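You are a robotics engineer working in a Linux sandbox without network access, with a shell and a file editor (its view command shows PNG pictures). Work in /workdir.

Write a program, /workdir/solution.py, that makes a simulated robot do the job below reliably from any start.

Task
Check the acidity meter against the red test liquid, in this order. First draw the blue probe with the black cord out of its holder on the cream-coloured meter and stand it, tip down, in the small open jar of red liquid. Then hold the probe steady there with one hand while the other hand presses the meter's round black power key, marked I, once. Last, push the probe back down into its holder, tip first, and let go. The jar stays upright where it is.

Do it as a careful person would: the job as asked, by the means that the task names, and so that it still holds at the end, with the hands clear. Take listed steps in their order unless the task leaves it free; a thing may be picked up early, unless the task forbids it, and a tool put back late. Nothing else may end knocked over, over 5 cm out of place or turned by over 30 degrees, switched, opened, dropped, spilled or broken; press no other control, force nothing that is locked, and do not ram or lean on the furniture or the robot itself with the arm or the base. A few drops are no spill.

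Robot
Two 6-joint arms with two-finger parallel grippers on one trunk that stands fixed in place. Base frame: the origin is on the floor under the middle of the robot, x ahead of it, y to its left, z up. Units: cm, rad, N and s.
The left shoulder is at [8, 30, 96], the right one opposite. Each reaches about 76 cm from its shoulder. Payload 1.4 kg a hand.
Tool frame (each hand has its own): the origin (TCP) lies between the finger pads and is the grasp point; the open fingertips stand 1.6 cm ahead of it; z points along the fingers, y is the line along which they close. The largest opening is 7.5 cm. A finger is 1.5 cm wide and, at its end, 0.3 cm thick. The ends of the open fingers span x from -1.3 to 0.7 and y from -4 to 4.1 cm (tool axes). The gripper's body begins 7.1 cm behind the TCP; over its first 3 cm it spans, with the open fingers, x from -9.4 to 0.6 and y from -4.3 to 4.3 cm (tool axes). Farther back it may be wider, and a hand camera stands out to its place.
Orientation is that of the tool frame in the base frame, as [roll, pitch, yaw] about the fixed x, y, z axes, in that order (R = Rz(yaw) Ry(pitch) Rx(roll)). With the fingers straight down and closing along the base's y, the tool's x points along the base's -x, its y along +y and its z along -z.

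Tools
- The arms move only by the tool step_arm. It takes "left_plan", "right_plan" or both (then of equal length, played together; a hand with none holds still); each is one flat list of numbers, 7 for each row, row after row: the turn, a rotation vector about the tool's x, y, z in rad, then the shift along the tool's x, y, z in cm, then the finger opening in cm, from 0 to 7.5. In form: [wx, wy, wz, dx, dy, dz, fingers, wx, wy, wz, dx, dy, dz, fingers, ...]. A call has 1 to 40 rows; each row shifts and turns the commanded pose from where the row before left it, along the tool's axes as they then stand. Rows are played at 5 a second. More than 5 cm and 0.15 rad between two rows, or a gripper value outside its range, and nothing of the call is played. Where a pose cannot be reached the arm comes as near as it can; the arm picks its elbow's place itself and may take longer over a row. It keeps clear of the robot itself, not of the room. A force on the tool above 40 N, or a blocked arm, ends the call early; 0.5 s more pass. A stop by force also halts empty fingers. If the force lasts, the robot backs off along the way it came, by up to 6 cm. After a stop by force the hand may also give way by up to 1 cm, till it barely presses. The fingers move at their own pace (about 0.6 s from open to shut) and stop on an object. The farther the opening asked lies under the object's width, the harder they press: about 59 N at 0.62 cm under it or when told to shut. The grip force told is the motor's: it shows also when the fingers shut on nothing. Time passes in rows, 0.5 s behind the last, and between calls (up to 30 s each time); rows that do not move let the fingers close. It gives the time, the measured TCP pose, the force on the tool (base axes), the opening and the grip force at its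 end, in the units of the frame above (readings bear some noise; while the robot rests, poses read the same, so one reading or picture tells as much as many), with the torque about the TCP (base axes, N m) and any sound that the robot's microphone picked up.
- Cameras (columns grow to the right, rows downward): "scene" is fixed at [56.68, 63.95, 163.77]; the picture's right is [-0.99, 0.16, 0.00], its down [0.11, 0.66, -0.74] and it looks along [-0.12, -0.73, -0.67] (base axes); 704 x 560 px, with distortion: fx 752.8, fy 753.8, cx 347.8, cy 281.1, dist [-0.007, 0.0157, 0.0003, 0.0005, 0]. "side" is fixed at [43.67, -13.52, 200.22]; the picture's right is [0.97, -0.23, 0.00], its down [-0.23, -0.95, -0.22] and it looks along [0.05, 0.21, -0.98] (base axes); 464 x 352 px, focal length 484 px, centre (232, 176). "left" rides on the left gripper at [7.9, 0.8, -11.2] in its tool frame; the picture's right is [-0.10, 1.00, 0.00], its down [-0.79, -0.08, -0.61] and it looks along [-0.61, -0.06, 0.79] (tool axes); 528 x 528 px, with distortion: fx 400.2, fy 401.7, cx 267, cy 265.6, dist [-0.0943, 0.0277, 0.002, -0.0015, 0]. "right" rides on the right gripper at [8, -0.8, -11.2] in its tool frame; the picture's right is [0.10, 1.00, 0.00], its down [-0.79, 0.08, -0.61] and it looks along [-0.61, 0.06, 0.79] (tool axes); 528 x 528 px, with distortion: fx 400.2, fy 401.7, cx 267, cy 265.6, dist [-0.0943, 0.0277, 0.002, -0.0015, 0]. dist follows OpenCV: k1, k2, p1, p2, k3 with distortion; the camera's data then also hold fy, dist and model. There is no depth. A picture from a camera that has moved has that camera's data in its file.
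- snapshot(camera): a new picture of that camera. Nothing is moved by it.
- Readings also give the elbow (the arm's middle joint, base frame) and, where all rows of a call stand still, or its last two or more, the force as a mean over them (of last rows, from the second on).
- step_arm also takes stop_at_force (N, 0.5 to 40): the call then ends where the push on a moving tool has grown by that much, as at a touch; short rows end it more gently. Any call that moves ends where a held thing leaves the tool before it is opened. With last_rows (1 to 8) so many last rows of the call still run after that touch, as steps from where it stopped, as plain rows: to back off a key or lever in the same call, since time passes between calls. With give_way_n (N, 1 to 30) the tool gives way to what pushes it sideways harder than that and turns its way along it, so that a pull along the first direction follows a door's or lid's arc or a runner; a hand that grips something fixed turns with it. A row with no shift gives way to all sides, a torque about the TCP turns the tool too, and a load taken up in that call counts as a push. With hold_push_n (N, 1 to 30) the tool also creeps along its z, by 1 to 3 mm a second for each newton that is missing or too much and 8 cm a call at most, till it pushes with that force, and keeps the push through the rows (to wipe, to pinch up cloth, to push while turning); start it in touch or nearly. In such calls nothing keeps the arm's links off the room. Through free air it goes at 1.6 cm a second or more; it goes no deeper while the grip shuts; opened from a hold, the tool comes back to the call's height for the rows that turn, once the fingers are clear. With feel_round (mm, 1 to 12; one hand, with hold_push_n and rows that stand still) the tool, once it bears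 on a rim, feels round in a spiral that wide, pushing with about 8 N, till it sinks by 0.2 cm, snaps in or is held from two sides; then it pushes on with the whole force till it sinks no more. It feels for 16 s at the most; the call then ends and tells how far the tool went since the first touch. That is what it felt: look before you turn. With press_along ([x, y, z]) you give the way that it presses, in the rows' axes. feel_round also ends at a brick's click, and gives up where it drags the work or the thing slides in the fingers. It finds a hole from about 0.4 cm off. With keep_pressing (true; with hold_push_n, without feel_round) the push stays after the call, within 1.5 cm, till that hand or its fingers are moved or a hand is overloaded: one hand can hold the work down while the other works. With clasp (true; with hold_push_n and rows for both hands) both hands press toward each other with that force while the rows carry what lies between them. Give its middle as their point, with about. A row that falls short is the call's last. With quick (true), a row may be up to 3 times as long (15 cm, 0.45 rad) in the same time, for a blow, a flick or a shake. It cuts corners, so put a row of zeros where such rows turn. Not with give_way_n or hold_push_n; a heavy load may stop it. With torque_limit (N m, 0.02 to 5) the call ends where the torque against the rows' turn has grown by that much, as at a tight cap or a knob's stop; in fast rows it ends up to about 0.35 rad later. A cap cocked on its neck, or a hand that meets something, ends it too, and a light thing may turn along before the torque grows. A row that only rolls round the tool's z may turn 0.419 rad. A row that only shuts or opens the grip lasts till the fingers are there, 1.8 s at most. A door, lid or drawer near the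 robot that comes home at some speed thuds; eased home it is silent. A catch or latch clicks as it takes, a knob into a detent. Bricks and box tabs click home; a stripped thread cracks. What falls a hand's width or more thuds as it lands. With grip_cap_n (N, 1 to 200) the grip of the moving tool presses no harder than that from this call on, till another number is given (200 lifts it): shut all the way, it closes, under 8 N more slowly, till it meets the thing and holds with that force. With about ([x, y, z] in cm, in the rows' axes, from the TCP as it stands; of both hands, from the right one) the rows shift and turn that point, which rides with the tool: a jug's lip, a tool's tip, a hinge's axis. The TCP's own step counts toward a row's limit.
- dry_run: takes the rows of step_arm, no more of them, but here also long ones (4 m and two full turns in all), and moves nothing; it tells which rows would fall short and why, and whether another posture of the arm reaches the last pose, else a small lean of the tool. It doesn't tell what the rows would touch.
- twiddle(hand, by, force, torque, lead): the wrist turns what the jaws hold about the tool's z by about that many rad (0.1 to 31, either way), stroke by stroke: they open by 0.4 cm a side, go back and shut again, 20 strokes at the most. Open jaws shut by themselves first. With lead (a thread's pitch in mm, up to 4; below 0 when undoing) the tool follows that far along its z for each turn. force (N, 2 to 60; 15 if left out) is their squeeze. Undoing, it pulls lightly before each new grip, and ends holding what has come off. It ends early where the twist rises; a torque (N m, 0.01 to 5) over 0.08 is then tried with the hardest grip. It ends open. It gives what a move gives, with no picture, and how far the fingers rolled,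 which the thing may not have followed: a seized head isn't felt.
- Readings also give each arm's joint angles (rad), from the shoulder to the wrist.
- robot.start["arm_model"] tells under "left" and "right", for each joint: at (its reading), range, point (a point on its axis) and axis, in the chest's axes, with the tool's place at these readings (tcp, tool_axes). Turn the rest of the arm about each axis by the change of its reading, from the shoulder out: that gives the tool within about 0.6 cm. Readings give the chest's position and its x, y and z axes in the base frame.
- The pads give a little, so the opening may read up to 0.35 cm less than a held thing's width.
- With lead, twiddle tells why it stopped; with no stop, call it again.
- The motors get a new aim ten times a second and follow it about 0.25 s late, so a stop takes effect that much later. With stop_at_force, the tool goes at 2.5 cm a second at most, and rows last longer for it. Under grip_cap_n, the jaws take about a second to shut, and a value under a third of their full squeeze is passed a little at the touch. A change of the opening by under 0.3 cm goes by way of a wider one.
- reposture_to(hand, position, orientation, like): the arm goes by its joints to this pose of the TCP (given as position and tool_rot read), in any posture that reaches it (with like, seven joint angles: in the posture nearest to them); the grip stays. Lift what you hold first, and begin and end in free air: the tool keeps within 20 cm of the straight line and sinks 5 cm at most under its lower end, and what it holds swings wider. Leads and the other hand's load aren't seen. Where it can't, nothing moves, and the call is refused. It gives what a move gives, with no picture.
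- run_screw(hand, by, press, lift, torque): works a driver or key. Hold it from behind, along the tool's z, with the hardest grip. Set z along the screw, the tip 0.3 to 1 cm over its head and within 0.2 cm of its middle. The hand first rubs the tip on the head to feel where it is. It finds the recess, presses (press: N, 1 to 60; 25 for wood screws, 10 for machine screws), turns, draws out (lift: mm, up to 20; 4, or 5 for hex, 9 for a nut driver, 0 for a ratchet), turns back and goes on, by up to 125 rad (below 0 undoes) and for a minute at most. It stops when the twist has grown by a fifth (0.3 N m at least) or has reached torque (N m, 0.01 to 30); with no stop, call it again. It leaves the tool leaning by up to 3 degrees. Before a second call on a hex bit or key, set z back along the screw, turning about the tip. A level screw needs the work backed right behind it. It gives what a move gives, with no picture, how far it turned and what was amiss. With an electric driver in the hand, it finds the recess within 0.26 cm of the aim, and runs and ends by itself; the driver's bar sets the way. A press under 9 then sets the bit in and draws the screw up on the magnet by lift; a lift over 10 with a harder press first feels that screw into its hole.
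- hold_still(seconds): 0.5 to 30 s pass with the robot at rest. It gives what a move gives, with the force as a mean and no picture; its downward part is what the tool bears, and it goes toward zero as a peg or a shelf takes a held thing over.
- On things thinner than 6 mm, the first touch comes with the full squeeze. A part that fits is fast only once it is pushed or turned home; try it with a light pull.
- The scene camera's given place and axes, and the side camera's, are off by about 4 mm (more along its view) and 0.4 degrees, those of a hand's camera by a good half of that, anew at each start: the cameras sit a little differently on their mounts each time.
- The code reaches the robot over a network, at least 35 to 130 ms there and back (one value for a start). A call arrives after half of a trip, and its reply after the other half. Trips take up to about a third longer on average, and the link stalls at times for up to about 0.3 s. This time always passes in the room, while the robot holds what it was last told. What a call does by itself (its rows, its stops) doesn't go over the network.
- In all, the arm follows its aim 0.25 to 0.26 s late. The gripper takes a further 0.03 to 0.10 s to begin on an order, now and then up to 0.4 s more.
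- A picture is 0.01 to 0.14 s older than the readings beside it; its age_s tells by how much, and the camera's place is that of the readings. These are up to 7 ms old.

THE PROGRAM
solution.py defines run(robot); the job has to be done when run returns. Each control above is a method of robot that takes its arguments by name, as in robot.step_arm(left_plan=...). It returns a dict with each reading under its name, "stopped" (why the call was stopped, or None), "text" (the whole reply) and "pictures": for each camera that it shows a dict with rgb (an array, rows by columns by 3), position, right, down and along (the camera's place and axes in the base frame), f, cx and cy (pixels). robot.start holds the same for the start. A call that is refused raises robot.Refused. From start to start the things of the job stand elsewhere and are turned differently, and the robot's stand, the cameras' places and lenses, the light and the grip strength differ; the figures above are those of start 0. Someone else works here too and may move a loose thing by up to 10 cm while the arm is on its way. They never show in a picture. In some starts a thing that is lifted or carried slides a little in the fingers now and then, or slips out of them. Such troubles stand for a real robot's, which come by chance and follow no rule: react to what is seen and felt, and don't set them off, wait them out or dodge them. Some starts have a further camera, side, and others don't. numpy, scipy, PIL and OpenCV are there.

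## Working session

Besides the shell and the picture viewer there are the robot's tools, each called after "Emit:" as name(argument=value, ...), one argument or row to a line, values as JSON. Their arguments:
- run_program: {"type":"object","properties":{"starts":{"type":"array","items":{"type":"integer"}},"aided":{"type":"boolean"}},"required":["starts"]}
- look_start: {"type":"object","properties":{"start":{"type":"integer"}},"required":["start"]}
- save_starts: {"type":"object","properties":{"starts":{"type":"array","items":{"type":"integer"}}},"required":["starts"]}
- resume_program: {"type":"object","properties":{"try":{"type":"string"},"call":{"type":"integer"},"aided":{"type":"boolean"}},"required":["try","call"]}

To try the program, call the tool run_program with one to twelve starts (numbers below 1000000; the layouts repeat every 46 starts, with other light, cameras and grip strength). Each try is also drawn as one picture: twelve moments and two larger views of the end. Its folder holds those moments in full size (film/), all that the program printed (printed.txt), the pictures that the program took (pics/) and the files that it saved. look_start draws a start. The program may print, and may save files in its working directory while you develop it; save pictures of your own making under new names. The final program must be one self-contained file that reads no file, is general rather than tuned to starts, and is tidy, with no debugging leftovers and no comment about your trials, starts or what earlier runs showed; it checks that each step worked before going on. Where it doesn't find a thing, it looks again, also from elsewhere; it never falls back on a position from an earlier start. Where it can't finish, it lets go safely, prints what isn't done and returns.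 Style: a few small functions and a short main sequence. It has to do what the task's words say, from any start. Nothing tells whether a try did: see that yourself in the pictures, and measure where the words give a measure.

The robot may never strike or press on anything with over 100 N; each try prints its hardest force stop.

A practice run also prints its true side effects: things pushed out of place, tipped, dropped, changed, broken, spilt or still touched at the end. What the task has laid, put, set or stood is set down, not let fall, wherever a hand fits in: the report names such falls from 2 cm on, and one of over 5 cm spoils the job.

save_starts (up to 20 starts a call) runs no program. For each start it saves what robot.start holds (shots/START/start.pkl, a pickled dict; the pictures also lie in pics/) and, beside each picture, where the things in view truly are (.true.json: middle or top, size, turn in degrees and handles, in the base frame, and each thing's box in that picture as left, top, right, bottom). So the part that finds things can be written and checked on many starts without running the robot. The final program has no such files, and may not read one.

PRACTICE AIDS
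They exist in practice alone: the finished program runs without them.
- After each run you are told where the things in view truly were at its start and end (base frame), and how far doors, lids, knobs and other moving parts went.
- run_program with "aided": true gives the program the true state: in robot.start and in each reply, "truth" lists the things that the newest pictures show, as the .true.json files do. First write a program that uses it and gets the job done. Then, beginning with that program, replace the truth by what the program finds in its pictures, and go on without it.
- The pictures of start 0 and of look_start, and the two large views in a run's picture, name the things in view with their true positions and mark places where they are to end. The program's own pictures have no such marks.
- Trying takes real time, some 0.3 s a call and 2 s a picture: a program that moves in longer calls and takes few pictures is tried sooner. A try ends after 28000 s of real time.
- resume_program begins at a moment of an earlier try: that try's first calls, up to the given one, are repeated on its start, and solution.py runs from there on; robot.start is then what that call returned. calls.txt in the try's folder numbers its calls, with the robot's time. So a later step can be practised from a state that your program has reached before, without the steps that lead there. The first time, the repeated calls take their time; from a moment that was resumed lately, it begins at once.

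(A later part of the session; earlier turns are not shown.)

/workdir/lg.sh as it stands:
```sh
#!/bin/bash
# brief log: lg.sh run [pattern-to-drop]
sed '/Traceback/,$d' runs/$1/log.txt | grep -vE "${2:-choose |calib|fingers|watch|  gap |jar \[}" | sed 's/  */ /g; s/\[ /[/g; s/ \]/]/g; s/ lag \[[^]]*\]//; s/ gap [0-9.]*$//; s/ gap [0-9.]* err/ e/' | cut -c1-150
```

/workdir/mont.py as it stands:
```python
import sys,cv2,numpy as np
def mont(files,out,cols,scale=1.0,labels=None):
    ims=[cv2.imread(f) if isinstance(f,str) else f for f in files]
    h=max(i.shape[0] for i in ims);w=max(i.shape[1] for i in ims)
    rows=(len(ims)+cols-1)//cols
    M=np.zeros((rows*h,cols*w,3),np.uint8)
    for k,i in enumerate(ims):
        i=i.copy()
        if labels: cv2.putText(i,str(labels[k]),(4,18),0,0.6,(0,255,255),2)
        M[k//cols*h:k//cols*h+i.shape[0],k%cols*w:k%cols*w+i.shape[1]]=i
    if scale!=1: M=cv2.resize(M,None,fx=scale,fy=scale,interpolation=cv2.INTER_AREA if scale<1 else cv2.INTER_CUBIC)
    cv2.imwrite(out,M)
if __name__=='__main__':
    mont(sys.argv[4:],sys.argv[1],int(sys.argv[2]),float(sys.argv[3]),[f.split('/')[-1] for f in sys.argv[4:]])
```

Emit:
run_program(
  starts=[3,4,9,10,14,17,28,12],
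  aided=true,
)

```text
start 3: the program ran to its end; ended at 388 s after 198 calls; force stops 0; side effects: none; picture: runs/026_start3/film.png
truly, at the start (base frame, cm): meter probe middle [78.5, -2.4, 98.5], turned -90.0 degrees; red buffer jar middle [44.4, 5.5, 93.7], turned -151.0 degrees; meter power key middle [74.5, -7.5, 93.4], slid to -0.0 (shut 0.0, open 0.2); probe holder top [78.5, -2.4, 90.9], turned -90.0 degrees; red screw cap middle [52.0, 19.0, 90.7], turned -90.0 degrees; yellow buffer jar middle [57.0, 40.0, 93.7], turned -90.0 degrees; yellow screw cap middle [57.0, 40.0, 97.1], turned -90.0 degrees; sample jar middle [55.0, 50.0, 93.7], turned -90.0 degrees; white screw cap middle [55.0, 50.0, 97.1], turned -90.0 degrees; current knob middle [69.1, -33.0, 93.6], turned to 0.0 degrees (shut 0.0, open 270.0); thumb nut middle [69.5, 30.0, 93.3], turned -90.0 degrees; thumb nut middle [69.5, 22.0, 93.3], turned -90.0 degrees; output key middle [70.0, -27.4, 93.6], slid to -0.0 (shut 0.0, open 0.2); supply power switch middle [69.8, -23.8, 93.5], turned to -12.0 degrees (shut -12.0, open 12.0); counter zero key middle [70.0, -34.2, 98.3], slid to -0.0 (shut 0.0, open 0.2); stained titanium electrode middle [71.6, 26.0, 92.2], turned -90.0 degrees
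truly, at the end (base frame, cm): meter probe middle [78.6, -2.6, 98.5], turned -132.0 degrees; red buffer jar middle [44.3, 5.4, 93.7], turned -150.0 degrees; meter power key middle [74.5, -7.4, 93.4], slid to -0.0 (shut 0.0, open 0.2); probe holder top [78.5, -2.3, 90.9], turned -90.0 degrees; tube clamp lever middle [47.4, -58.5, 101.0], turned to -0.0 degrees (shut 0.0, open 70.0); pump direction switch middle [51.3, -59.5, 103.9], turned to 0.0 degrees (shut -25.0, open 25.0); pump inlet tube middle [46.5, -57.2, 93.3]; tube connector middle [44.7, -57.9, 90.7], turned -52.0 degrees; white screw cap middle [55.0, 50.0, 97.1], turned -90.0 degrees; yellow screw cap middle [57.0, 40.0, 97.1], turned -90.0 degrees; pump track shoe middle [48.4, -64.5, 99.5], slid to -0.0 (shut 0.0, open 0.6); sample jar middle [55.0, 50.0, 93.7], turned -90.0 degrees; yellow buffer jar middle [57.0, 40.0, 93.7], turned -90.0 degrees; pump rotor middle [48.7, -64.4, 96.2], turned to 0.0 degrees (shut 0.0, open 360.0); flow cell middle [50.1, -69.7, 114.3], turned -90.0 degrees; green test lead middle [63.6, -46.7, 109.5]
truly, parts that move: meter power key slides from 0 (shut) to 2 (open) mm: -0 at the start, -0 to 0.7 on the way, -0 at the end; current knob turns from 0 (shut) to 270 (open) degrees: 0 at the start, 0 to 0 on the way, 0 at the end; output key slides from 0 (shut) to 2 (open) mm: -0 at the start, -0 to -0 on the way, -0 at the end; supply power switch turns from -12 (shut) to 12 (open) degrees: -12 at the start, -12 to -12 on the way, -12 at the end; counter zero key slides from 0 (shut) to 2 (open) mm: -0 at the start, -0 to -0 on the way, -0 at the end; calibration key slides from 0 (shut) to 2 (open) mm: -0 at the start, -0 to -0 on the way, -0 at the end; dial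 turns from 0 (shut) to 355 (open) degrees: 0 at the start, 0 to 0 on the way, 0 at the end; tube clamp lever turns from 0 (shut) to 70 (open) degrees: -0 at the start, -0 to -0 on the way, -0 at the end

start 4: the program ran to its end; ended at 380 s after 207 calls; force stops 0; side effects: none; picture: runs/026_start4/film.png
truly, at the start (base frame, cm): meter probe middle [73.5, -7.4, 98.5], turned -90.0 degrees; red buffer jar middle [60.6, -1.9, 93.7], turned 102.0 degrees; meter power key middle [69.5, -12.5, 93.4], slid to -0.0 (shut 0.0, open 0.2); probe holder top [73.5, -7.4, 90.9], turned -90.0 degrees; yellow buffer jar middle [52.0, 35.0, 93.7], turned -90.0 degrees; red screw cap middle [47.0, 14.0, 90.7], turned -90.0 degrees; yellow screw cap middle [52.0, 35.0, 97.1], turned -90.0 degrees; sample jar middle [50.0, 45.0, 93.7], turned -90.0 degrees; thumb nut middle [64.5, 25.0, 93.3], turned -90.0 degrees; supply power switch middle [64.8, -28.8, 93.5], turned to -12.0 degrees (shut -12.0, open 12.0); current knob middle [64.1, -38.0, 93.6], turned to 0.0 degrees (shut 0.0, open 270.0); thumb nut middle [64.5, 17.0, 93.3], turned -90.0 degrees; tube clamp lever middle [42.4, -63.5, 101.0], turned to -0.0 degrees (shut 0.0, open 70.0); bench scale tare button middle [66.1, 42.6, 91.9], slid to -0.0 (shut 0.0, open 0.2); stained titanium electrode middle [66.6, 21.0, 92.2], turned -90.0 degrees; salt-crusted titanium electrode middle [67.7, 33.8, 90.0], turned -98.0 degrees
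truly, at the end (base frame, cm): meter probe middle [73.3, -7.1, 98.5], turned -150.0 degrees; red buffer jar middle [60.7, -1.8, 93.7], turned 102.0 degrees; meter power key middle [69.5, -12.5, 93.4], slid to -0.0 (shut 0.0, open 0.2); probe holder top [73.5, -7.3, 90.9], turned -90.0 degrees; tube clamp lever middle [42.4, -63.5, 101.0], turned to -0.0 degrees (shut 0.0, open 70.0); yellow screw cap middle [52.0, 35.0, 97.1], turned -90.0 degrees; pump direction switch middle [46.3, -64.5, 103.9], turned to 0.0 degrees (shut -25.0, open 25.0); pump inlet tube middle [41.5, -62.2, 93.3]; yellow buffer jar middle [52.0, 35.0, 93.7], turned -90.0 degrees; tube connector middle [39.7, -62.9, 90.7], turned -52.0 degrees; green test lead middle [58.6, -51.7, 109.5]; pump track shoe middle [43.4, -69.5, 99.5], slid to -0.0 (shut 0.0, open 0.6); green crocodile clip middle [48.8, -70.4, 118.7], turned -90.0 degrees; pump rotor middle [43.7, -69.4, 96.2], turned to 0.0 degrees (shut 0.0, open 360.0); flow cell middle [45.1, -74.7, 114.3], turned -90.0 degrees; pump speed knob middle [48.8, -71.6, 104.1], turned to 135.0 degrees (shut 0.0, open 270.0)
truly, parts that move: meter power key slides from 0 (shut) to 2 (open) mm: -0 at the start, -0 to 0.7 on the way, -0 at the end; supply power switch turns from -12 (shut) to 12 (open) degrees: -12 at the start, -12 to -12 on the way, -12 at the end; current knob turns from 0 (shut) to 270 (open) degrees: 0 at the start, 0 to 0 on the way, 0 at the end; tube clamp lever turns from 0 (shut) to 70 (open) degrees: -0 at the start, -0 to -0 on the way, -0 at the end; bench scale tare button slides from 0 (shut) to 2 (open) mm: -0 at the start, -0 to -0 on the way, -0 at the end; calibration key slides from 0 (shut) to 2 (open) mm: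 -0 at the start, -0 to -0 on the way, -0 at the end; dial turns from 0 (shut) to 355 (open) degrees: 0 at the start, 0 to 0 on the way, 0 at the end; output key slides from 0 (shut) to 2 (open) mm: -0 at the start, -0 to -0 on the way, -0 at the end

start 9: the program ran to its end; ended at 393 s after 205 calls; force stops 0; side effects: none; picture: runs/026_start9/film.png
truly, at the start (base frame, cm): meter probe middle [73.5, -7.4, 98.5], turned -90.0 degrees; red buffer jar middle [57.5, 2.2, 93.7], turned -172.0 degrees; meter power key middle [69.5, -12.5, 93.4], slid to -0.0 (shut 0.0, open 0.2); probe holder top [73.5, -7.4, 90.9], turned -90.0 degrees; yellow buffer jar middle [52.0, 35.0, 93.7], turned -90.0 degrees; red screw cap middle [47.0, 14.0, 90.7], turned -90.0 degrees; yellow screw cap middle [52.0, 35.0, 97.1], turned -90.0 degrees; sample jar middle [50.0, 45.0, 93.7], turned -90.0 degrees; white screw cap middle [50.0, 45.0, 97.1], turned -90.0 degrees; supply power switch middle [64.8, -28.8, 93.5], turned to -12.0 degrees (shut -12.0, open 12.0); output key middle [65.0, -32.4, 93.6], slid to -0.0 (shut 0.0, open 0.2); current knob middle [64.1, -38.0, 93.6], turned to 0.0 degrees (shut 0.0, open 270.0); thumb nut middle [64.5, 25.0, 93.3], turned -90.0 degrees; counter zero key middle [65.0, -39.2, 98.3], slid to -0.0 (shut 0.0, open 0.2); thumb nut middle [64.5, 17.0, 93.3], turned -90.0 degrees; bench scale tare button middle [66.1, 42.6, 91.9], slid to -0.0 (shut 0.0, open 0.2)
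truly, at the end (base frame, cm): meter probe middle [73.6, -7.3, 98.5], turned 168.0 degrees; red buffer jar middle [57.7, 1.2, 93.7], turned -176.0 degrees; meter power key middle [69.5, -12.5, 93.4], slid to -0.0 (shut 0.0, open 0.2); probe holder top [73.5, -7.4, 90.9], turned -90.0 degrees; white screw cap middle [50.0, 45.0, 97.1], turned -90.0 degrees; tube clamp lever middle [42.4, -63.5, 101.0], turned to -0.0 degrees (shut 0.0, open 70.0); yellow screw cap middle [52.0, 35.0, 97.1], turned -90.0 degrees; sample jar middle [50.0, 45.0, 93.7], turned -90.0 degrees; pump direction switch middle [46.3, -64.5, 103.9], turned to 0.0 degrees (shut -25.0, open 25.0); pump inlet tube middle [41.5, -62.2, 93.3]; yellow buffer jar middle [52.0, 35.0, 93.7], turned -90.0 degrees; tube connector middle [39.7, -62.9, 90.7], turned -52.0 degrees; green test lead middle [58.6, -51.7, 109.5]; pump track shoe middle [43.4, -69.5, 99.5], slid to -0.0 (shut 0.0, open 0.6); green crocodile clip middle [48.8, -70.4, 118.7], turned -90.0 degrees; pump rotor middle [43.7, -69.4, 96.2], turned to 0.0 degrees (shut 0.0, open 360.0)
truly, parts that move: meter power key slides from 0 (shut) to 2 (open) mm: -0 at the start, -0 to 0.7 on the way, -0 at the end; supply power switch turns from -12 (shut) to 12 (open) degrees: -12 at the start, -12 to -12 on the way, -12 at the end; output key slides from 0 (shut) to 2 (open) mm: -0 at the start, -0 to -0 on the way, -0 at the end; current knob turns from 0 (shut) to 270 (open) degrees: 0 at the start, 0 to 0 on the way, 0 at the end; counter zero key slides from 0 (shut) to 2 (open) mm: -0 at the start, -0 to -0 on the way, -0 at the end; bench scale tare button slides from 0 (shut) to 2 (open) mm: -0 at the start, -0 to -0 on the way, -0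 at the end; calibration key slides from 0 (shut) to 2 (open) mm: -0 at the start, -0 to -0 on the way, -0 at the end; pump speed knob turns from 0 (shut) to 270 (open) degrees: 135 at the start, 135 to 135 on the way, 135 at the end

start 10: the program ran to its end; ended at 266 s after 153 calls; force stops 0; side effects: none; picture: runs/026_start10/film.png
truly, at the start (base frame, cm): meter probe middle [68.5, -7.4, 98.5], turned -90.0 degrees; red buffer jar middle [49.8, -0.2, 93.7], turned -122.0 degrees; meter power key middle [64.5, -12.5, 93.4], slid to -0.0 (shut 0.0, open 0.2); probe holder top [68.5, -7.4, 90.9], turned -90.0 degrees; yellow screw cap middle [47.0, 35.0, 97.1], turned -90.0 degrees; yellow buffer jar middle [47.0, 35.0, 93.7], turned -90.0 degrees; white screw cap middle [45.0, 45.0, 97.1], turned -90.0 degrees; sample jar middle [45.0, 45.0, 93.7], turned -90.0 degrees; pump inlet tube middle [36.5, -62.2, 93.3]; red screw cap middle [42.0, 14.0, 90.7], turned -90.0 degrees; tube connector middle [34.7, -62.9, 90.7], turned -52.0 degrees; thumb nut middle [59.5, 25.0, 93.3], turned -90.0 degrees; green test lead middle [53.6, -51.7, 109.5]; peristaltic pump middle [46.4, -67.0, 98.2], turned -73.0 degrees; pump speed knob middle [43.8, -71.6, 104.1], turned to 135.0 degrees (shut 0.0, open 270.0); thumb nut middle [59.5, 17.0, 93.3], turned -90.0 degrees
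truly, at the end (base frame, cm): meter probe middle [68.7, -7.5, 98.5], turned -103.0 degrees; red buffer jar middle [49.8, -0.2, 93.7], turned -121.0 degrees; meter power key middle [64.6, -12.5, 93.4], slid to -0.0 (shut 0.0, open 0.2); probe holder top [68.6, -7.4, 90.9], turned -90.0 degrees; white screw cap middle [45.0, 45.0, 97.1], turned -90.0 degrees; yellow screw cap middle [47.0, 35.0, 97.1], turned -90.0 degrees; sample jar middle [45.0, 45.0, 93.7], turned -90.0 degrees; tube clamp lever middle [37.4, -63.5, 101.0], turned to -0.0 degrees (shut 0.0, open 70.0); yellow buffer jar middle [47.0, 35.0, 93.7], turned -90.0 degrees; pump direction switch middle [41.3, -64.5, 103.9], turned to 0.0 degrees (shut -25.0, open 25.0); green test lead middle [53.6, -51.7, 109.5]; pump inlet tube middle [36.5, -62.2, 93.3]; tube connector middle [34.7, -62.9, 90.7], turned -52.0 degrees; pump track shoe middle [38.4, -69.5, 99.5], slid to -0.0 (shut 0.0, open 0.6); green crocodile clip middle [43.8, -70.4, 118.7], turned -90.0 degrees; pump rotor middle [38.7, -69.4, 96.2], turned to 0.0 degrees (shut 0.0, open 360.0)
truly, parts that move: meter power key slides from 0 (shut) to 2 (open) mm: -0 at the start, -0 to 0.7 on the way, -0 at the end; pump speed knob turns from 0 (shut) to 270 (open) degrees: 135 at the start, 135 to 135 on the way, 135 at the end; tube clamp lever turns from 0 (shut) to 70 (open) degrees: -0 at the start, -0 to -0 on the way, -0 at the end; calibration key slides from 0 (shut) to 2 (open) mm: -0 at the start, -0 to -0 on the way, -0 at the end; dial turns from 0 (shut) to 355 (open) degrees: 0 at the start, 0 to 0 on the way, -0 at the end; supply power switch turns from -12 (shut) to 12 (open) degrees: -12 at the start, -12 to -12 on the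 way, -12 at the end; output key slides from 0 (shut) to 2 (open) mm: -0 at the start, -0 to -0 on the way, -0 at the end; counter zero key slides from 0 (shut) to 2 (open) mm: -0 at the start, -0 to -0 on the way, -0 at the end

start 14: the program ran to its end; ended at 282 s after 152 calls; force stops 0; side effects: none; picture: runs/026_start14/film.png
truly, at the start (base frame, cm): meter probe middle [68.5, -2.4, 98.5], turned -90.0 degrees; red buffer jar middle [53.9, -5.7, 93.7], turned 132.0 degrees; meter power key middle [64.5, -7.5, 93.4], slid to -0.0 (shut 0.0, open 0.2); probe holder top [68.5, -2.4, 90.9], turned -90.0 degrees; tube clamp lever middle [37.4, -58.5, 101.0], turned to -0.0 degrees (shut 0.0, open 70.0); yellow screw cap middle [47.0, 40.0, 97.1], turned -90.0 degrees; red screw cap middle [42.0, 19.0, 90.7], turned -90.0 degrees; tube connector middle [34.7, -57.9, 90.7], turned -52.0 degrees; yellow buffer jar middle [47.0, 40.0, 93.7], turned -90.0 degrees; pump direction switch middle [41.3, -59.5, 103.9], turned to 0.0 degrees (shut -25.0, open 25.0); pump rotor middle [38.7, -64.4, 96.2], turned to 0.0 degrees (shut 0.0, open 360.0); white screw cap middle [45.0, 50.0, 97.1], turned -90.0 degrees; sample jar middle [45.0, 50.0, 93.7], turned -90.0 degrees; pump speed knob middle [43.8, -66.6, 104.1], turned to 135.0 degrees (shut 0.0, open 270.0); feed tube middle [32.4, -72.0, 94.7]; peristaltic pump middle [46.4, -62.0, 98.2], turned -73.0 degrees
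truly, at the end (base frame, cm): meter probe middle [68.7, -2.4, 98.5], turned -89.0 degrees; red buffer jar middle [53.9, -5.7, 93.7], turned 133.0 degrees; meter power key middle [64.5, -7.4, 93.4], slid to -0.0 (shut 0.0, open 0.2); probe holder top [68.5, -2.3, 90.9], turned -90.0 degrees; tube clamp lever middle [37.4, -58.5, 101.0], turned to -0.0 degrees (shut 0.0, open 70.0); pump direction switch middle [41.3, -59.5, 103.9], turned to 0.0 degrees (shut -25.0, open 25.0); yellow screw cap middle [47.0, 40.0, 97.1], turned -90.0 degrees; white screw cap middle [45.0, 50.0, 97.1], turned -90.0 degrees; pump inlet tube middle [36.5, -57.2, 93.3]; green test lead middle [53.6, -46.7, 109.5]; yellow buffer jar middle [47.0, 40.0, 93.7], turned -90.0 degrees; sample jar middle [45.0, 50.0, 93.7], turned -90.0 degrees; tube connector middle [34.7, -57.9, 90.7], turned -52.0 degrees; pump track shoe middle [38.4, -64.5, 99.5], slid to -0.0 (shut 0.0, open 0.6); pump rotor middle [38.7, -64.4, 96.2], turned to 0.0 degrees (shut 0.0, open 360.0); flow cell middle [40.1, -69.7, 114.3], turned -90.0 degrees
truly, parts that move: meter power key slides from 0 (shut) to 2 (open) mm: -0 at the start, -0 to 0.7 on the way, -0 at the end; tube clamp lever turns from 0 (shut) to 70 (open) degrees: -0 at the start, -0 to -0 on the way, -0 at the end; pump direction switch turns from -25 (shut) to 25 (open) degrees: 0 at the start, 0 to 0 on the way, 0 at the end; pump rotor turns from 0 (shut) to 360 (open) degrees: 0 at the start, 0 to 0 on the way, 0 at the end; pump speed knob turns from 0 (shut) to 270 (open) degrees: 135 at the start, 135 to 135 on the way, 135 at the end; calibration key slides from 0 (shut) to 2 (open) mm: -0 at the start, -0 to -0 on the way, -0 at the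 end; dial turns from 0 (shut) to 355 (open) degrees: 0 at the start, 0 to 0 on the way, 0 at the end; supply power switch turns from -12 (shut) to 12 (open) degrees: -12 at the start, -12 to -12 on the way, -12 at the end

start 17: the program ran to its end; ended at 288 s after 159 calls; force stops 0; side effects: none; picture: runs/026_start17/film.png
truly, at the start (base frame, cm): meter probe middle [73.5, -2.4, 98.5], turned -90.0 degrees; red buffer jar middle [54.4, 3.5, 93.7], turned -124.0 degrees; meter power key middle [69.5, -7.5, 93.4], slid to -0.0 (shut 0.0, open 0.2); probe holder top [73.5, -2.4, 90.9], turned -90.0 degrees; red screw cap middle [47.0, 19.0, 90.7], turned -90.0 degrees; yellow buffer jar middle [52.0, 40.0, 93.7], turned -90.0 degrees; yellow screw cap middle [52.0, 40.0, 97.1], turned -90.0 degrees; sample jar middle [50.0, 50.0, 93.7], turned -90.0 degrees; white screw cap middle [50.0, 50.0, 97.1], turned -90.0 degrees; tube clamp lever middle [42.4, -58.5, 101.0], turned to -0.0 degrees (shut 0.0, open 70.0); current knob middle [64.1, -33.0, 93.6], turned to 0.0 degrees (shut 0.0, open 270.0); thumb nut middle [64.5, 30.0, 93.3], turned -90.0 degrees; output key middle [65.0, -27.4, 93.6], slid to -0.0 (shut 0.0, open 0.2); supply power switch middle [64.8, -23.8, 93.5], turned to -12.0 degrees (shut -12.0, open 12.0); thumb nut middle [64.5, 22.0, 93.3], turned -90.0 degrees; counter zero key middle [65.0, -34.2, 98.3], slid to -0.0 (shut 0.0, open 0.2)
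truly, at the end (base frame, cm): meter probe middle [73.4, -2.4, 98.5], turned -89.0 degrees; red buffer jar middle [54.4, 3.5, 93.7], turned -124.0 degrees; meter power key middle [69.5, -7.5, 93.4], slid to -0.0 (shut 0.0, open 0.2); probe holder top [73.4, -2.4, 90.9], turned -89.0 degrees; tube clamp lever middle [42.4, -58.5, 101.0], turned to -0.0 degrees (shut 0.0, open 70.0); pump inlet tube middle [41.5, -57.2, 93.3]; yellow screw cap middle [52.0, 40.0, 97.1], turned -90.0 degrees; white screw cap middle [50.0, 50.0, 97.1], turned -90.0 degrees; tube connector middle [39.7, -57.9, 90.7], turned -52.0 degrees; pump track shoe middle [43.4, -64.5, 99.5], slid to -0.0 (shut 0.0, open 0.6); yellow buffer jar middle [52.0, 40.0, 93.7], turned -90.0 degrees; sample jar middle [50.0, 50.0, 93.7], turned -90.0 degrees; green test lead middle [58.6, -46.7, 109.5]; pump rotor middle [43.7, -64.4, 96.2], turned to 0.0 degrees (shut 0.0, open 360.0); flow cell middle [45.1, -69.7, 114.3], turned -90.0 degrees; pump speed knob middle [48.8, -66.6, 104.1], turned to 135.0 degrees (shut 0.0, open 270.0)
truly, parts that move: meter power key slides from 0 (shut) to 2 (open) mm: -0 at the start, -0 to 0.6 on the way, -0 at the end; tube clamp lever turns from 0 (shut) to 70 (open) degrees: -0 at the start, -0 to -0 on the way, -0 at the end; current knob turns from 0 (shut) to 270 (open) degrees: 0 at the start, 0 to 0 on the way, 0 at the end; output key slides from 0 (shut) to 2 (open) mm: -0 at the start, -0 to -0 on the way, -0 at the end; supply power switch turns from -12 (shut) to 12 (open) degrees: -12 at the start, -12 to -12 on the way, -12 at the end; counter zero key slides from 0 (shut) to 2 (open) mm: -0 at the start, -0 to -0 on the way, -0 at the end; pump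 speed knob turns from 0 (shut) to 270 (open) degrees: 135 at the start, 135 to 135 on the way, 135 at the end; calibration key slides from 0 (shut) to 2 (open) mm: -0 at the start, -0 to -0 on the way, -0 at the end

start 28: the program ran to its end; ended at 282 s after 144 calls; force stops 0; side effects: none; picture: runs/026_start28/film.png
truly, at the start (base frame, cm): meter probe middle [68.5, 7.6, 98.5], turned -90.0 degrees; red buffer jar middle [45.0, 0.3, 93.7], turned -24.0 degrees; meter power key middle [64.5, 2.5, 93.4], slid to -0.0 (shut 0.0, open 0.2); probe holder top [68.5, 7.6, 90.9], turned -90.0 degrees; tube clamp lever middle [37.4, -48.5, 101.0], turned to -0.0 degrees (shut 0.0, open 70.0); pump inlet tube middle [36.5, -47.2, 93.3]; tube connector middle [34.7, -47.9, 90.7], turned -52.0 degrees; red screw cap middle [42.0, 29.0, 90.7], turned -90.0 degrees; pump track shoe middle [38.4, -54.5, 99.5], slid to -0.0 (shut 0.0, open 0.6); pump rotor middle [38.7, -54.4, 96.2], turned to 0.0 degrees (shut 0.0, open 360.0); feed tube middle [32.4, -62.0, 94.7]; cell feed line middle [39.4, -61.7, 102.2]; pump speed knob middle [43.8, -56.6, 104.1], turned to 135.0 degrees (shut 0.0, open 270.0); flow cell middle [40.1, -59.7, 114.3], turned -90.0 degrees; peristaltic pump middle [46.4, -52.0, 98.2], turned -73.0 degrees; yellow screw cap middle [47.0, 50.0, 97.1], turned -90.0 degrees
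truly, at the end (base frame, cm): meter probe middle [68.6, 7.6, 98.5], turned -88.0 degrees; red buffer jar middle [45.0, 0.3, 93.7], turned -24.0 degrees; meter power key middle [64.5, 2.5, 93.4], slid to -0.0 (shut 0.0, open 0.2); probe holder top [68.5, 7.6, 90.9], turned -90.0 degrees; tube clamp lever middle [37.4, -48.5, 101.0], turned to -0.0 degrees (shut 0.0, open 70.0); pump direction switch middle [41.3, -49.5, 103.9], turned to 0.0 degrees (shut -25.0, open 25.0); green crocodile clip middle [43.8, -55.4, 118.7], turned -90.0 degrees; pump track shoe middle [38.4, -54.5, 99.5], slid to -0.0 (shut 0.0, open 0.6); pump inlet tube middle [36.5, -47.2, 93.3]; flow cell middle [40.1, -59.7, 114.3], turned -90.0 degrees; tube connector middle [34.7, -47.9, 90.7], turned -52.0 degrees; pump rotor middle [38.7, -54.4, 96.2], turned to 0.0 degrees (shut 0.0, open 360.0); pump speed knob middle [43.8, -56.6, 104.1], turned to 135.0 degrees (shut 0.0, open 270.0); yellow crocodile clip middle [39.2, -63.0, 119.6], turned -90.0 degrees; cell feed line middle [39.4, -61.7, 102.2]; green test lead middle [53.6, -36.7, 109.5]
truly, parts that move: meter power key slides from 0 (shut) to 2 (open) mm: -0 at the start, -0 to 0.6 on the way, -0 at the end; tube clamp lever turns from 0 (shut) to 70 (open) degrees: -0 at the start, -0 to -0 on the way, -0 at the end; pump track shoe slides from 0 (shut) to 6 (open) mm: -0 at the start, -0 to -0 on the way, -0 at the end; pump rotor turns from 0 (shut) to 360 (open) degrees: 0 at the start, 0 to 0 on the way, 0 at the end; pump speed knob turns from 0 (shut) to 270 (open) degrees: 135 at the start, 135 to 135 on the way, 135 at the end; calibration key slides from 0 (shut) to 2 (open) mm: -0 at the start, -0 to -0 on the way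, -0 at the end; dial turns from 0 (shut) to 355 (open) degrees: 0 at the start, 0 to 0 on the way, 0 at the end; supply power switch turns from -12 (shut) to 12 (open) degrees: -12 at the start, -12 to -12 on the way, -12 at the end

start 12: the program ran to its end; ended at 289 s after 153 calls; force stops 0; side effects: none; picture: runs/026_start12/film.png
truly, at the start (base frame, cm): meter probe middle [68.5, -2.4, 98.5], turned -90.0 degrees; red buffer jar middle [48.4, 2.9, 93.7], turned -48.0 degrees; meter power key middle [64.5, -7.5, 93.4], slid to -0.0 (shut 0.0, open 0.2); probe holder top [68.5, -2.4, 90.9], turned -90.0 degrees; tube clamp lever middle [37.4, -58.5, 101.0], turned to -0.0 degrees (shut 0.0, open 70.0); pump inlet tube middle [36.5, -57.2, 93.3]; yellow screw cap middle [47.0, 40.0, 97.1], turned -90.0 degrees; red screw cap middle [42.0, 19.0, 90.7], turned -90.0 degrees; tube connector middle [34.7, -57.9, 90.7], turned -52.0 degrees; yellow buffer jar middle [47.0, 40.0, 93.7], turned -90.0 degrees; pump direction switch middle [41.3, -59.5, 103.9], turned to 0.0 degrees (shut -25.0, open 25.0); pump track shoe middle [38.4, -64.5, 99.5], slid to -0.0 (shut 0.0, open 0.6); pump rotor middle [38.7, -64.4, 96.2], turned to 0.0 degrees (shut 0.0, open 360.0); white screw cap middle [45.0, 50.0, 97.1], turned -90.0 degrees; sample jar middle [45.0, 50.0, 93.7], turned -90.0 degrees; feed tube middle [32.4, -72.0, 94.7]
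truly, at the end (base frame, cm): meter probe middle [68.3, -2.3, 98.5], turned -92.0 degrees; red buffer jar middle [48.4, 2.9, 93.7], turned -48.0 degrees; meter power key middle [64.5, -7.5, 93.4], slid to -0.0 (shut 0.0, open 0.2); probe holder top [68.5, -2.4, 90.9], turned -90.0 degrees; tube clamp lever middle [37.4, -58.5, 101.0], turned to -0.0 degrees (shut 0.0, open 70.0); pump direction switch middle [41.3, -59.5, 103.9], turned to 0.0 degrees (shut -25.0, open 25.0); white screw cap middle [45.0, 50.0, 97.1], turned -90.0 degrees; yellow screw cap middle [47.0, 40.0, 97.1], turned -90.0 degrees; pump inlet tube middle [36.5, -57.2, 93.3]; green test lead middle [53.6, -46.7, 109.5]; tube connector middle [34.7, -57.9, 90.7], turned -52.0 degrees; sample jar middle [45.0, 50.0, 93.7], turned -90.0 degrees; pump track shoe middle [38.4, -64.5, 99.5], slid to -0.0 (shut 0.0, open 0.6); yellow buffer jar middle [47.0, 40.0, 93.7], turned -90.0 degrees; pump rotor middle [38.7, -64.4, 96.2], turned to 0.0 degrees (shut 0.0, open 360.0); flow cell middle [40.1, -69.7, 114.3], turned -90.0 degrees
truly, parts that move: meter power key slides from 0 (shut) to 2 (open) mm: -0 at the start, -0 to 0.6 on the way, -0 at the end; tube clamp lever turns from 0 (shut) to 70 (open) degrees: -0 at the start, -0 to -0 on the way, -0 at the end; pump direction switch turns from -25 (shut) to 25 (open) degrees: 0 at the start, 0 to 0 on the way, 0 at the end; pump track shoe slides from 0 (shut) to 6 (open) mm: -0 at the start, -0 to -0 on the way, -0 at the end; pump rotor turns from 0 (shut) to 360 (open) degrees: 0 at the start, 0 to 0 on the way, 0 at the end; calibration key slides from 0 (shut) to 2 (open) mm: -0 at the start, -0 to -0 on the way, -0 at the end; dial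 turns from 0 (shut) to 355 (open) degrees: 0 at the start, 0 to 0 on the way, -0 at the end; supply power switch turns from -12 (shut) to 12 (open) degrees: -12 at the start, -12 to -12 on the way, -12 at the end
```

```bash
cd /workdir; mkdir -p bak/src4; cp src/* bak/src4/
for s in 3 4 9 10 14 17 28 12; do echo -n "$s: "; grep -E "ink|click|TROUBLE" runs/026_start$s/log.txt | sed 's/  */ /g' | awk '/click/{printf "CLICK "; next} /TROUBLE/{printf "T "; next} {printf "%s/%s ", $4,$6}'; echo; done; grep -E "jar \[|take|let_go|settle|change|lift|stand" runs/026_start9/log.txt | sed 's/  */ /g; s/jar \[.*TRUE/J/; s/tilt.*//' | awk '{k=$0; sub(/^ *[0-9]+ [0-9]+/,"",k); if (k!=p) print; p=k}' | tr '\n' ';'
```

```text
3: 0.0/0 0.169/0 0.157/0 0.148/0 0.147/0 0.144/0 0.142/0 0.135/0 0.14/0 0.132/2 0.126/3 0.126/0 CLICK 0.217/7 0.103/0 
4: T 0.0/0 0.23/0 0.219/0 0.203/0 0.2/0 0.183/0 0.179/0 0.169/0 0.167/2 0.156/3 0.154/4 CLICK 0.153/6 0.301/7 0.138/0 
9: 0.0/0 0.27/0 0.256/0 0.238/0 0.237/0 0.223/0 0.214/0 0.201/0 0.192/2 0.181/4 0.175/5 CLICK 0.166/6 0.261/7 0.112/0 T 
10: 0.0/0 0.28/0 0.27/0 0.25/0 0.243/0 0.235/0 0.222/0 0.208/1 0.198/3 0.187/4 CLICK 0.182/6 0.284/7 0.114/0 
14: 0.0/0 0.138/0 0.14/0 0.139/0 0.139/0 0.139/0 0.14/0 0.137/1 0.138/2 0.136/3 0.137/4 CLICK 0.136/5 0.257/7 0.125/0 
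17: 0.0/0 0.248/0 0.239/0 0.226/0 0.217/0 0.201/0 0.189/1 0.188/2 0.178/3 0.172/5 CLICK 0.291/6 0.123/0 
28: 0.0/0 0.315/0 0.314/0 0.306/0 0.292/0 0.28/0 0.264/0 0.255/2 0.233/4 CLICK 0.216/5 0.311/6 0.36/0 
12: 0.0/0 0.21/0 0.198/0 0.191/0 0.182/0 0.169/0 0.162/1 0.155/3 0.15/3 CLICK 0.144/5 0.295/6 0.137/0 
 6 10 J [-16. 9.6 3.7] ; 25 56 take right; 31 67 J [-16. 9.6 3.7] ; 33 78 lift_out right; 41 90 J [-16. 9.6 3.7] ; 41 90 stand_in_jar right; 48 110 J [-16. 9.6 3.7] ; 57 118 settle_in_jar right; 66 132 J [-16. 9.6 3.7] ; 66 132 change_hands right left; 66 132 let_go right; 72 140 J [-16. 9.6 3.7] ; 72 140 take left; 78 149 J [-16. 9.6 3.7] ; 82 171 settle_in_jar left; 88 174 J [-15.7 8.9 3.7] ; 93 184 J [-15.7 8.8 3.7] ;126 219 J [-15.7 8.7 3.7] ;129 237 change_hands left right;129 237 let_go left;135 243 J [-15.7 8.7 3.7] ;135 243 take right;145 267 J [-15.7 8.7 3.7] ;148 279 take right;154 289 J [-15.7 8.7 3.7] ;157 302 lift_out right;165 314 J [-15.8 8.6 3.7] ;165 314 stand_in_holder right;172 334 J [-15.8 8.6 3.7] ;198 368 let_go right;205 393 J [-15.8 8.6 3.7] ;
```

View /workdir/runs/026_start9/film.png

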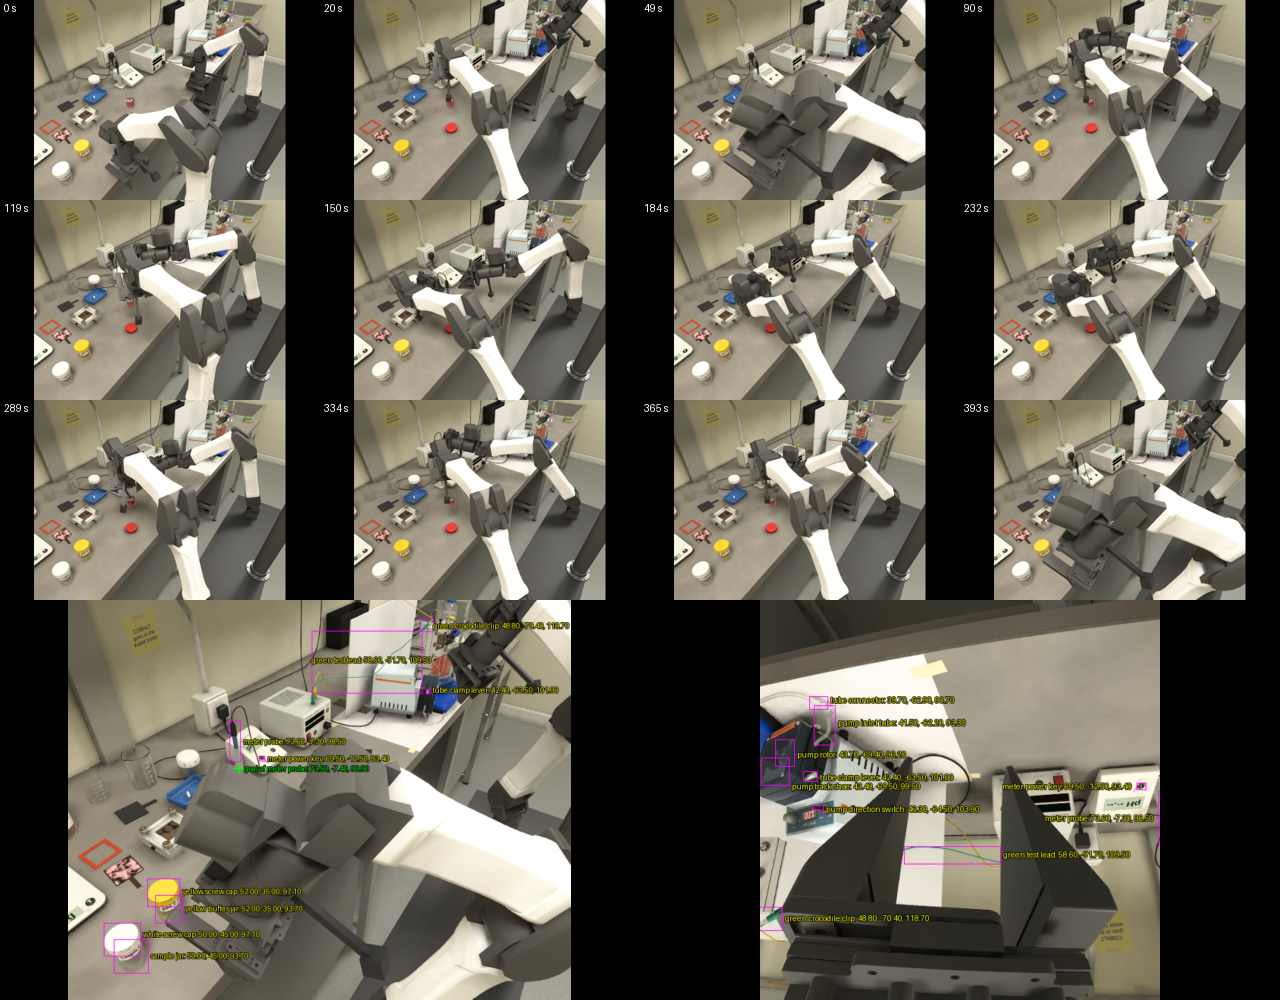

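```bash
cd /workdir; ./lg.sh 026_start9 "calib|fingers|watch|jar \[" | awk '$1>=66 && $1<=88 || $1>=129 && $1<=157' | cut -c1-135; ls runs/026_start28/pics | grep right.png | tr '\n' ' '; grep -n "ink" runs/026_start28/log.txt | sed -n '1p;$p'
```

```text
 66 132 probe [-15.27 9.82 7.95] tip [-15.05 9.79 0.45] tilt 1.7 [0.54 0.62 0.08 0.48] TRUE [-15.4 9.7 7.9] tilt 1
 66 132 change_hands right left
 66 132 let_go right
 67 135 gap r 4.52
 67 135 choose r [-0.11] cost 0.0 gap 3.5 spare 14.9
 68 140 follow r [-21.76 5.96 13.57] [32. 11. 1.] e [-0.01 0.02 -0.4]
 72 140 probe [-15.42 9.92 7.95] tip [-15.37 9.88 0.45] tilt 0.5 [0.56 0.65 0.08 0.35] TRUE [-15.4 9.9 7.9] tilt 0
 72 140 take left
 73 144 gap l 4.49
 73 144 choose l [-1. -0.02 -0.] cost 10.1 gap 1.6 spare 2.6
 74 149 follow l [-15.76 16.04 14.23] [-85. 7. 2.] e [0.25 -0.12 0.66]
 78 149 probe [-15.35 9.77 7.6] tip [-15.38 9.82 0.1] tilt 0.5 [0.46 0.54 0.4 0.46] TRUE [-15.4 9.9 7.9] tilt 0
 78 149 choose l [-0.99 -0.06 -0.03] cost 10.2 gap 1.6 spare 2.6
 79 157 follow l [-15.37 10.13 12.59] [-84. 6. 0.] e [-0.01 0.1 0.16]
 80 159 gap l 1.44
 80 159 choose l [-0.93 -0.11] cost 4.0 gap 2.7 spare 4.6
 82 171 follow l [-15.2 7.72 1.35] [-83. 0. -1.] e [0.02 0.14 -0.36]
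 82 171 settle_in_jar left
 83 173 follow l [-15.2 7.68 0.8] [-83. 0. -1.] e [0.02 0.1 -0.11]
 84 174 steer l [1] [-15.21 7.59 0.35] [-83. -1. -1.]
 88 174 probe [-15.46 8.51 7.94] tip [-15.51 7.69 0.48] tilt 6.2 [0.35 0.58 0.54 0.31] TRUE [-15.3 8.5 8.] tilt 7
 88 174 press_key right
129 237 follow r [-26.28 2.75 16.95] [32. 48. -0.] e [0.17 0.09 -0.23]
129 237 change_hands left right
129 237 let_go left
130 239 gap l 4.52
130 239 choose l [0.28] cost 0.1 gap 3.4 spare 2.7
131 243 follow l [-16.02 15.62 13.74] [-82. -1. -1.] e [0.07 -0.12 -0.5]
135 243 probe [-15.61 10.1 7.73] tip [-16.23 7.65 0.66] tilt 19.7 [0.46 0.56 0.42 0.4] TRUE [-15.5 10. 7.6] tilt 20
135 243 take right
136 246 gap r 4.49
136 246 TROUBLE choose the right arm has no room there
136 246 clear_hands
137 252 follow r [-49.02 -31.54 24.61] [-13. 63. 4.] e [0.13 0.16 0.26]
139 263 follow l [-49.92 47.97 25.67] [19. 56. 4.] e [0.06 -0.05 0.32]
141 263 jar None [0. 0.39] TRUE [-15.7 8.7 3.7] tilt 0
141 263 probe [-0.23 -0.15 8.44] tip [-0.01 -0.01 0.95] tilt 2.0 [0. 0.04] TRUE [-15.5 10. 7.6] tilt 20
141 263 probe [-15.96 8.83 7.85] tip [-14.81 9.1 0.44] tilt 9.1 [0. 0.58] TRUE [-15.5 10. 7.6] tilt 20
142 267 follow r [-47.7 -17.1 24.53] [33. 62. 5.] e [0.17 0.07 0.18]
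145 267 probe [-0.19 -0.04 8.45] tip [0.05 0.05 0.95] tilt 2.0 [0. 0. 0.02] TRUE [-15.5 10. 7.6] tilt 20
145 267 probe [-15.96 9.76 8.01] tip [-14.81 9.1 0.63] tilt 10.2 [0.75 0. 0.52] TRUE [-15.5 10. 7.6] tilt 20
146 271 follow r [-49.25 -31.4 24.41] [-13. 63. 4.] e [-0.1 0.3 0.06]
146 271 put_back
146 271 fetch
146 271 choose_carrier
146 271 choose l [0.29 1. -0.28 0.59 1.18] cost 29.0 gap 0.4 spare 0.1
146 271 choose r [0.04 -0.05 -0.04 -0.01 0.06] cost 0.0 gap 4.2 spare 1.5
147 274 gap l 7.49
147 274 choose l [-0.38 0.01 0.59 0.01 0.04] cost 0.3 gap 11.0 spare 3.3
148 279 follow l [-22.85 17.69 17.26] [-49. 48. 0.] e [0.24 0.01 0.15]
148 279 take right
149 281 gap r 4.49
149 281 choose r [0.54 0. 0.] cost 0.9 gap 3.1 spare 12.8
150 289 follow r [-19.65 4.78 13.79] [61. 10. -10.] e [0.06 0.01 0.01]
154 289 probe [-15.63 10.34 7.59] tip [-15.54 9.29 0.16] tilt 8.1 [0.52 0.23 0.4 0.12] TRUE [-15.5 10. 7.6] tilt 20
154 289 choose r [0.61 0. -0.02] cost 1.6 gap 2.9 spare 8.5
155 298 follow r [-15.65 10.78 12.78] [66. 16. -5.] e [0.15 0.02 0.36]
156 299 steer r [1] [-15.59 10.92 12.55] [66. 16. -4.]
157 302 gap r 1.44
157 302 lift_out right
000_right.png 023_right.png 027_right.png 038_right.png 051_right.png 061_right.png 071_right.png 077_right.png 083_right.png 089_right.png 091_right.png 094_right.png 096_right.png 098_right.png 100_right.png 102_right.png 104_right.png 106_right.png 109_right.png 116_right.png 127_right.png 135_right.png 147_right.png 155_right.png 161_right.png 89: 67   136        ink 0.0 key 0
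121: 96   175        ink 0.36 key 0
```

```bash
cd /workdir; cat > jarerr.py <<'E'
import re,sys,glob,numpy as np
num=lambda s:np.array(s.split(),float)
for f in sorted(glob.glob(f'runs/{sys.argv[1]}_start*/log.txt')):
    out=[];E=[];ctx='';P=[]
    for l in open(f):
        m=re.match(r'\s*(\d+)\s+\d+\s+(take|let_go|settle_in_jar|press_key|line_up|lift_out|stand_in_holder|clear_hands|survey)',l)
        if m: ctx=m[2]
        m=re.match(r'\s*(\d+).* jar (None|\[(.*?)\]) \[(.*?)\] TRUE \[(.*?)\]',l)
        if m:
            if m[2]=='None': out.append(f'{m[1]}:{ctx[:5]}:None');continue
            e=np.linalg.norm(num(m[3])-num(m[5])[:2]);E.append(e)
            if e>.6: out.append(f'{m[1]}:{ctx[:5]}:{e:.1f}[{",".join(m[4].split())}]')
        m=re.match(r'\s*(\d+).* probe \[(.*?)\] tip .* tilt (\S+) \[(.*?)\] TRUE \[(.*?)\] tilt (\d+)',l)
        if m:
            e=np.linalg.norm(num(m[2])-num(m[5]));t=abs(float(m[3])-float(m[6]))
            if (e>.6 or t>5) and np.sort(num(m[4]))[-2]>=.15: P.append(f'{m[1]}:{ctx[:5]}:{e:.1f}/{t:.0f}deg')
    print(f.split('/')[1],'med',np.median(E).round(2),*out,'| P',*P)
E
python jarerr.py 026; python - <<'E'
import cv2
from mont import mont
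mont(['/workdir/runs/026_start28/pics/083_right.png','/workdir/runs/026_start28/pics/109_right.png'],'/workdir/m.png',2,0.8)
E
```

```text
026_start10 med 0.14 145:line_:None | P 109:lift_:1.0/2deg
026_start12 med 0.06 14:surve:None 71:press:None 99:press:None | P
026_start14 med 0.06 70:press:None 102:press:None 118:line_:None 131:line_:None 139:line_:None 145:line_:None | P
026_start17 med 0.22 | P 62:settl:0.7/8deg
026_start28 med 0.11 | P
026_start3 med 0.27 | P 65:settl:0.3/7deg
026_start4 med 0.1 | P
026_start9 med 0.09 78:take:1.9[0.,0.,0.,0.44] 141:clear:None | P 145:clear:0.7/10deg 154:take:0.4/12deg
```

View /workdir/m.png

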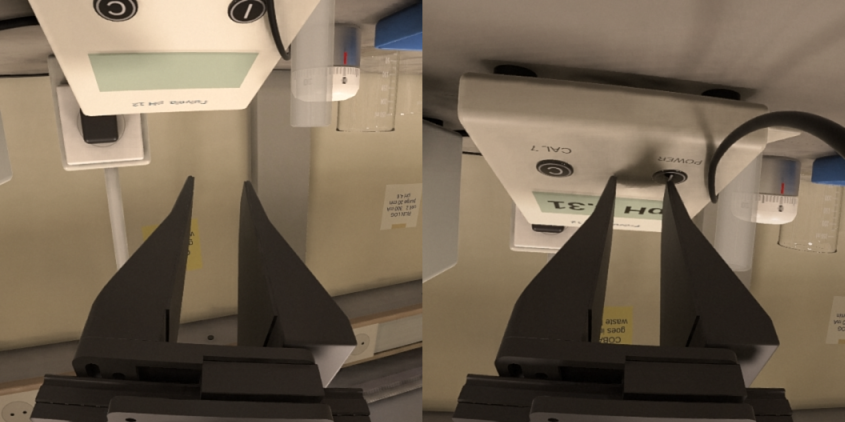

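```bash
cd /workdir; python - <<'E'
import cv2
from mont import mont
mont([cv2.imread('/workdir/runs/026_start28/pics/116_right.png')[:300],cv2.imread('/workdir/runs/026_start28/pics/127_right.png')[:300]],'/workdir/m.png',2,0.8)
E
grep -A12 "steer r \[1\]" runs/026_start28/log.txt | sed -n '/ 9[0-9] /p' | cut -c1-190 | tail -7
```

```text
 96   175        ink 0.36 key 0
 97   186  put_back
 97   186    watch right
 98   188        gap r 7.45
 98   188        choose r [ 0.6   0.02  0.5  -0.    0.03] cost 3.8 gap 6.3 spare 6.1
 99   196        follow r [-28.66 -18.85  17.38] [71. 49.  0.] lag [-0.5 -0.1 -0.5  0.9 -0.7 -0.7] gap 7.45 err [-0.23  0.08 -0.21]
 99   196    lift_out left
```

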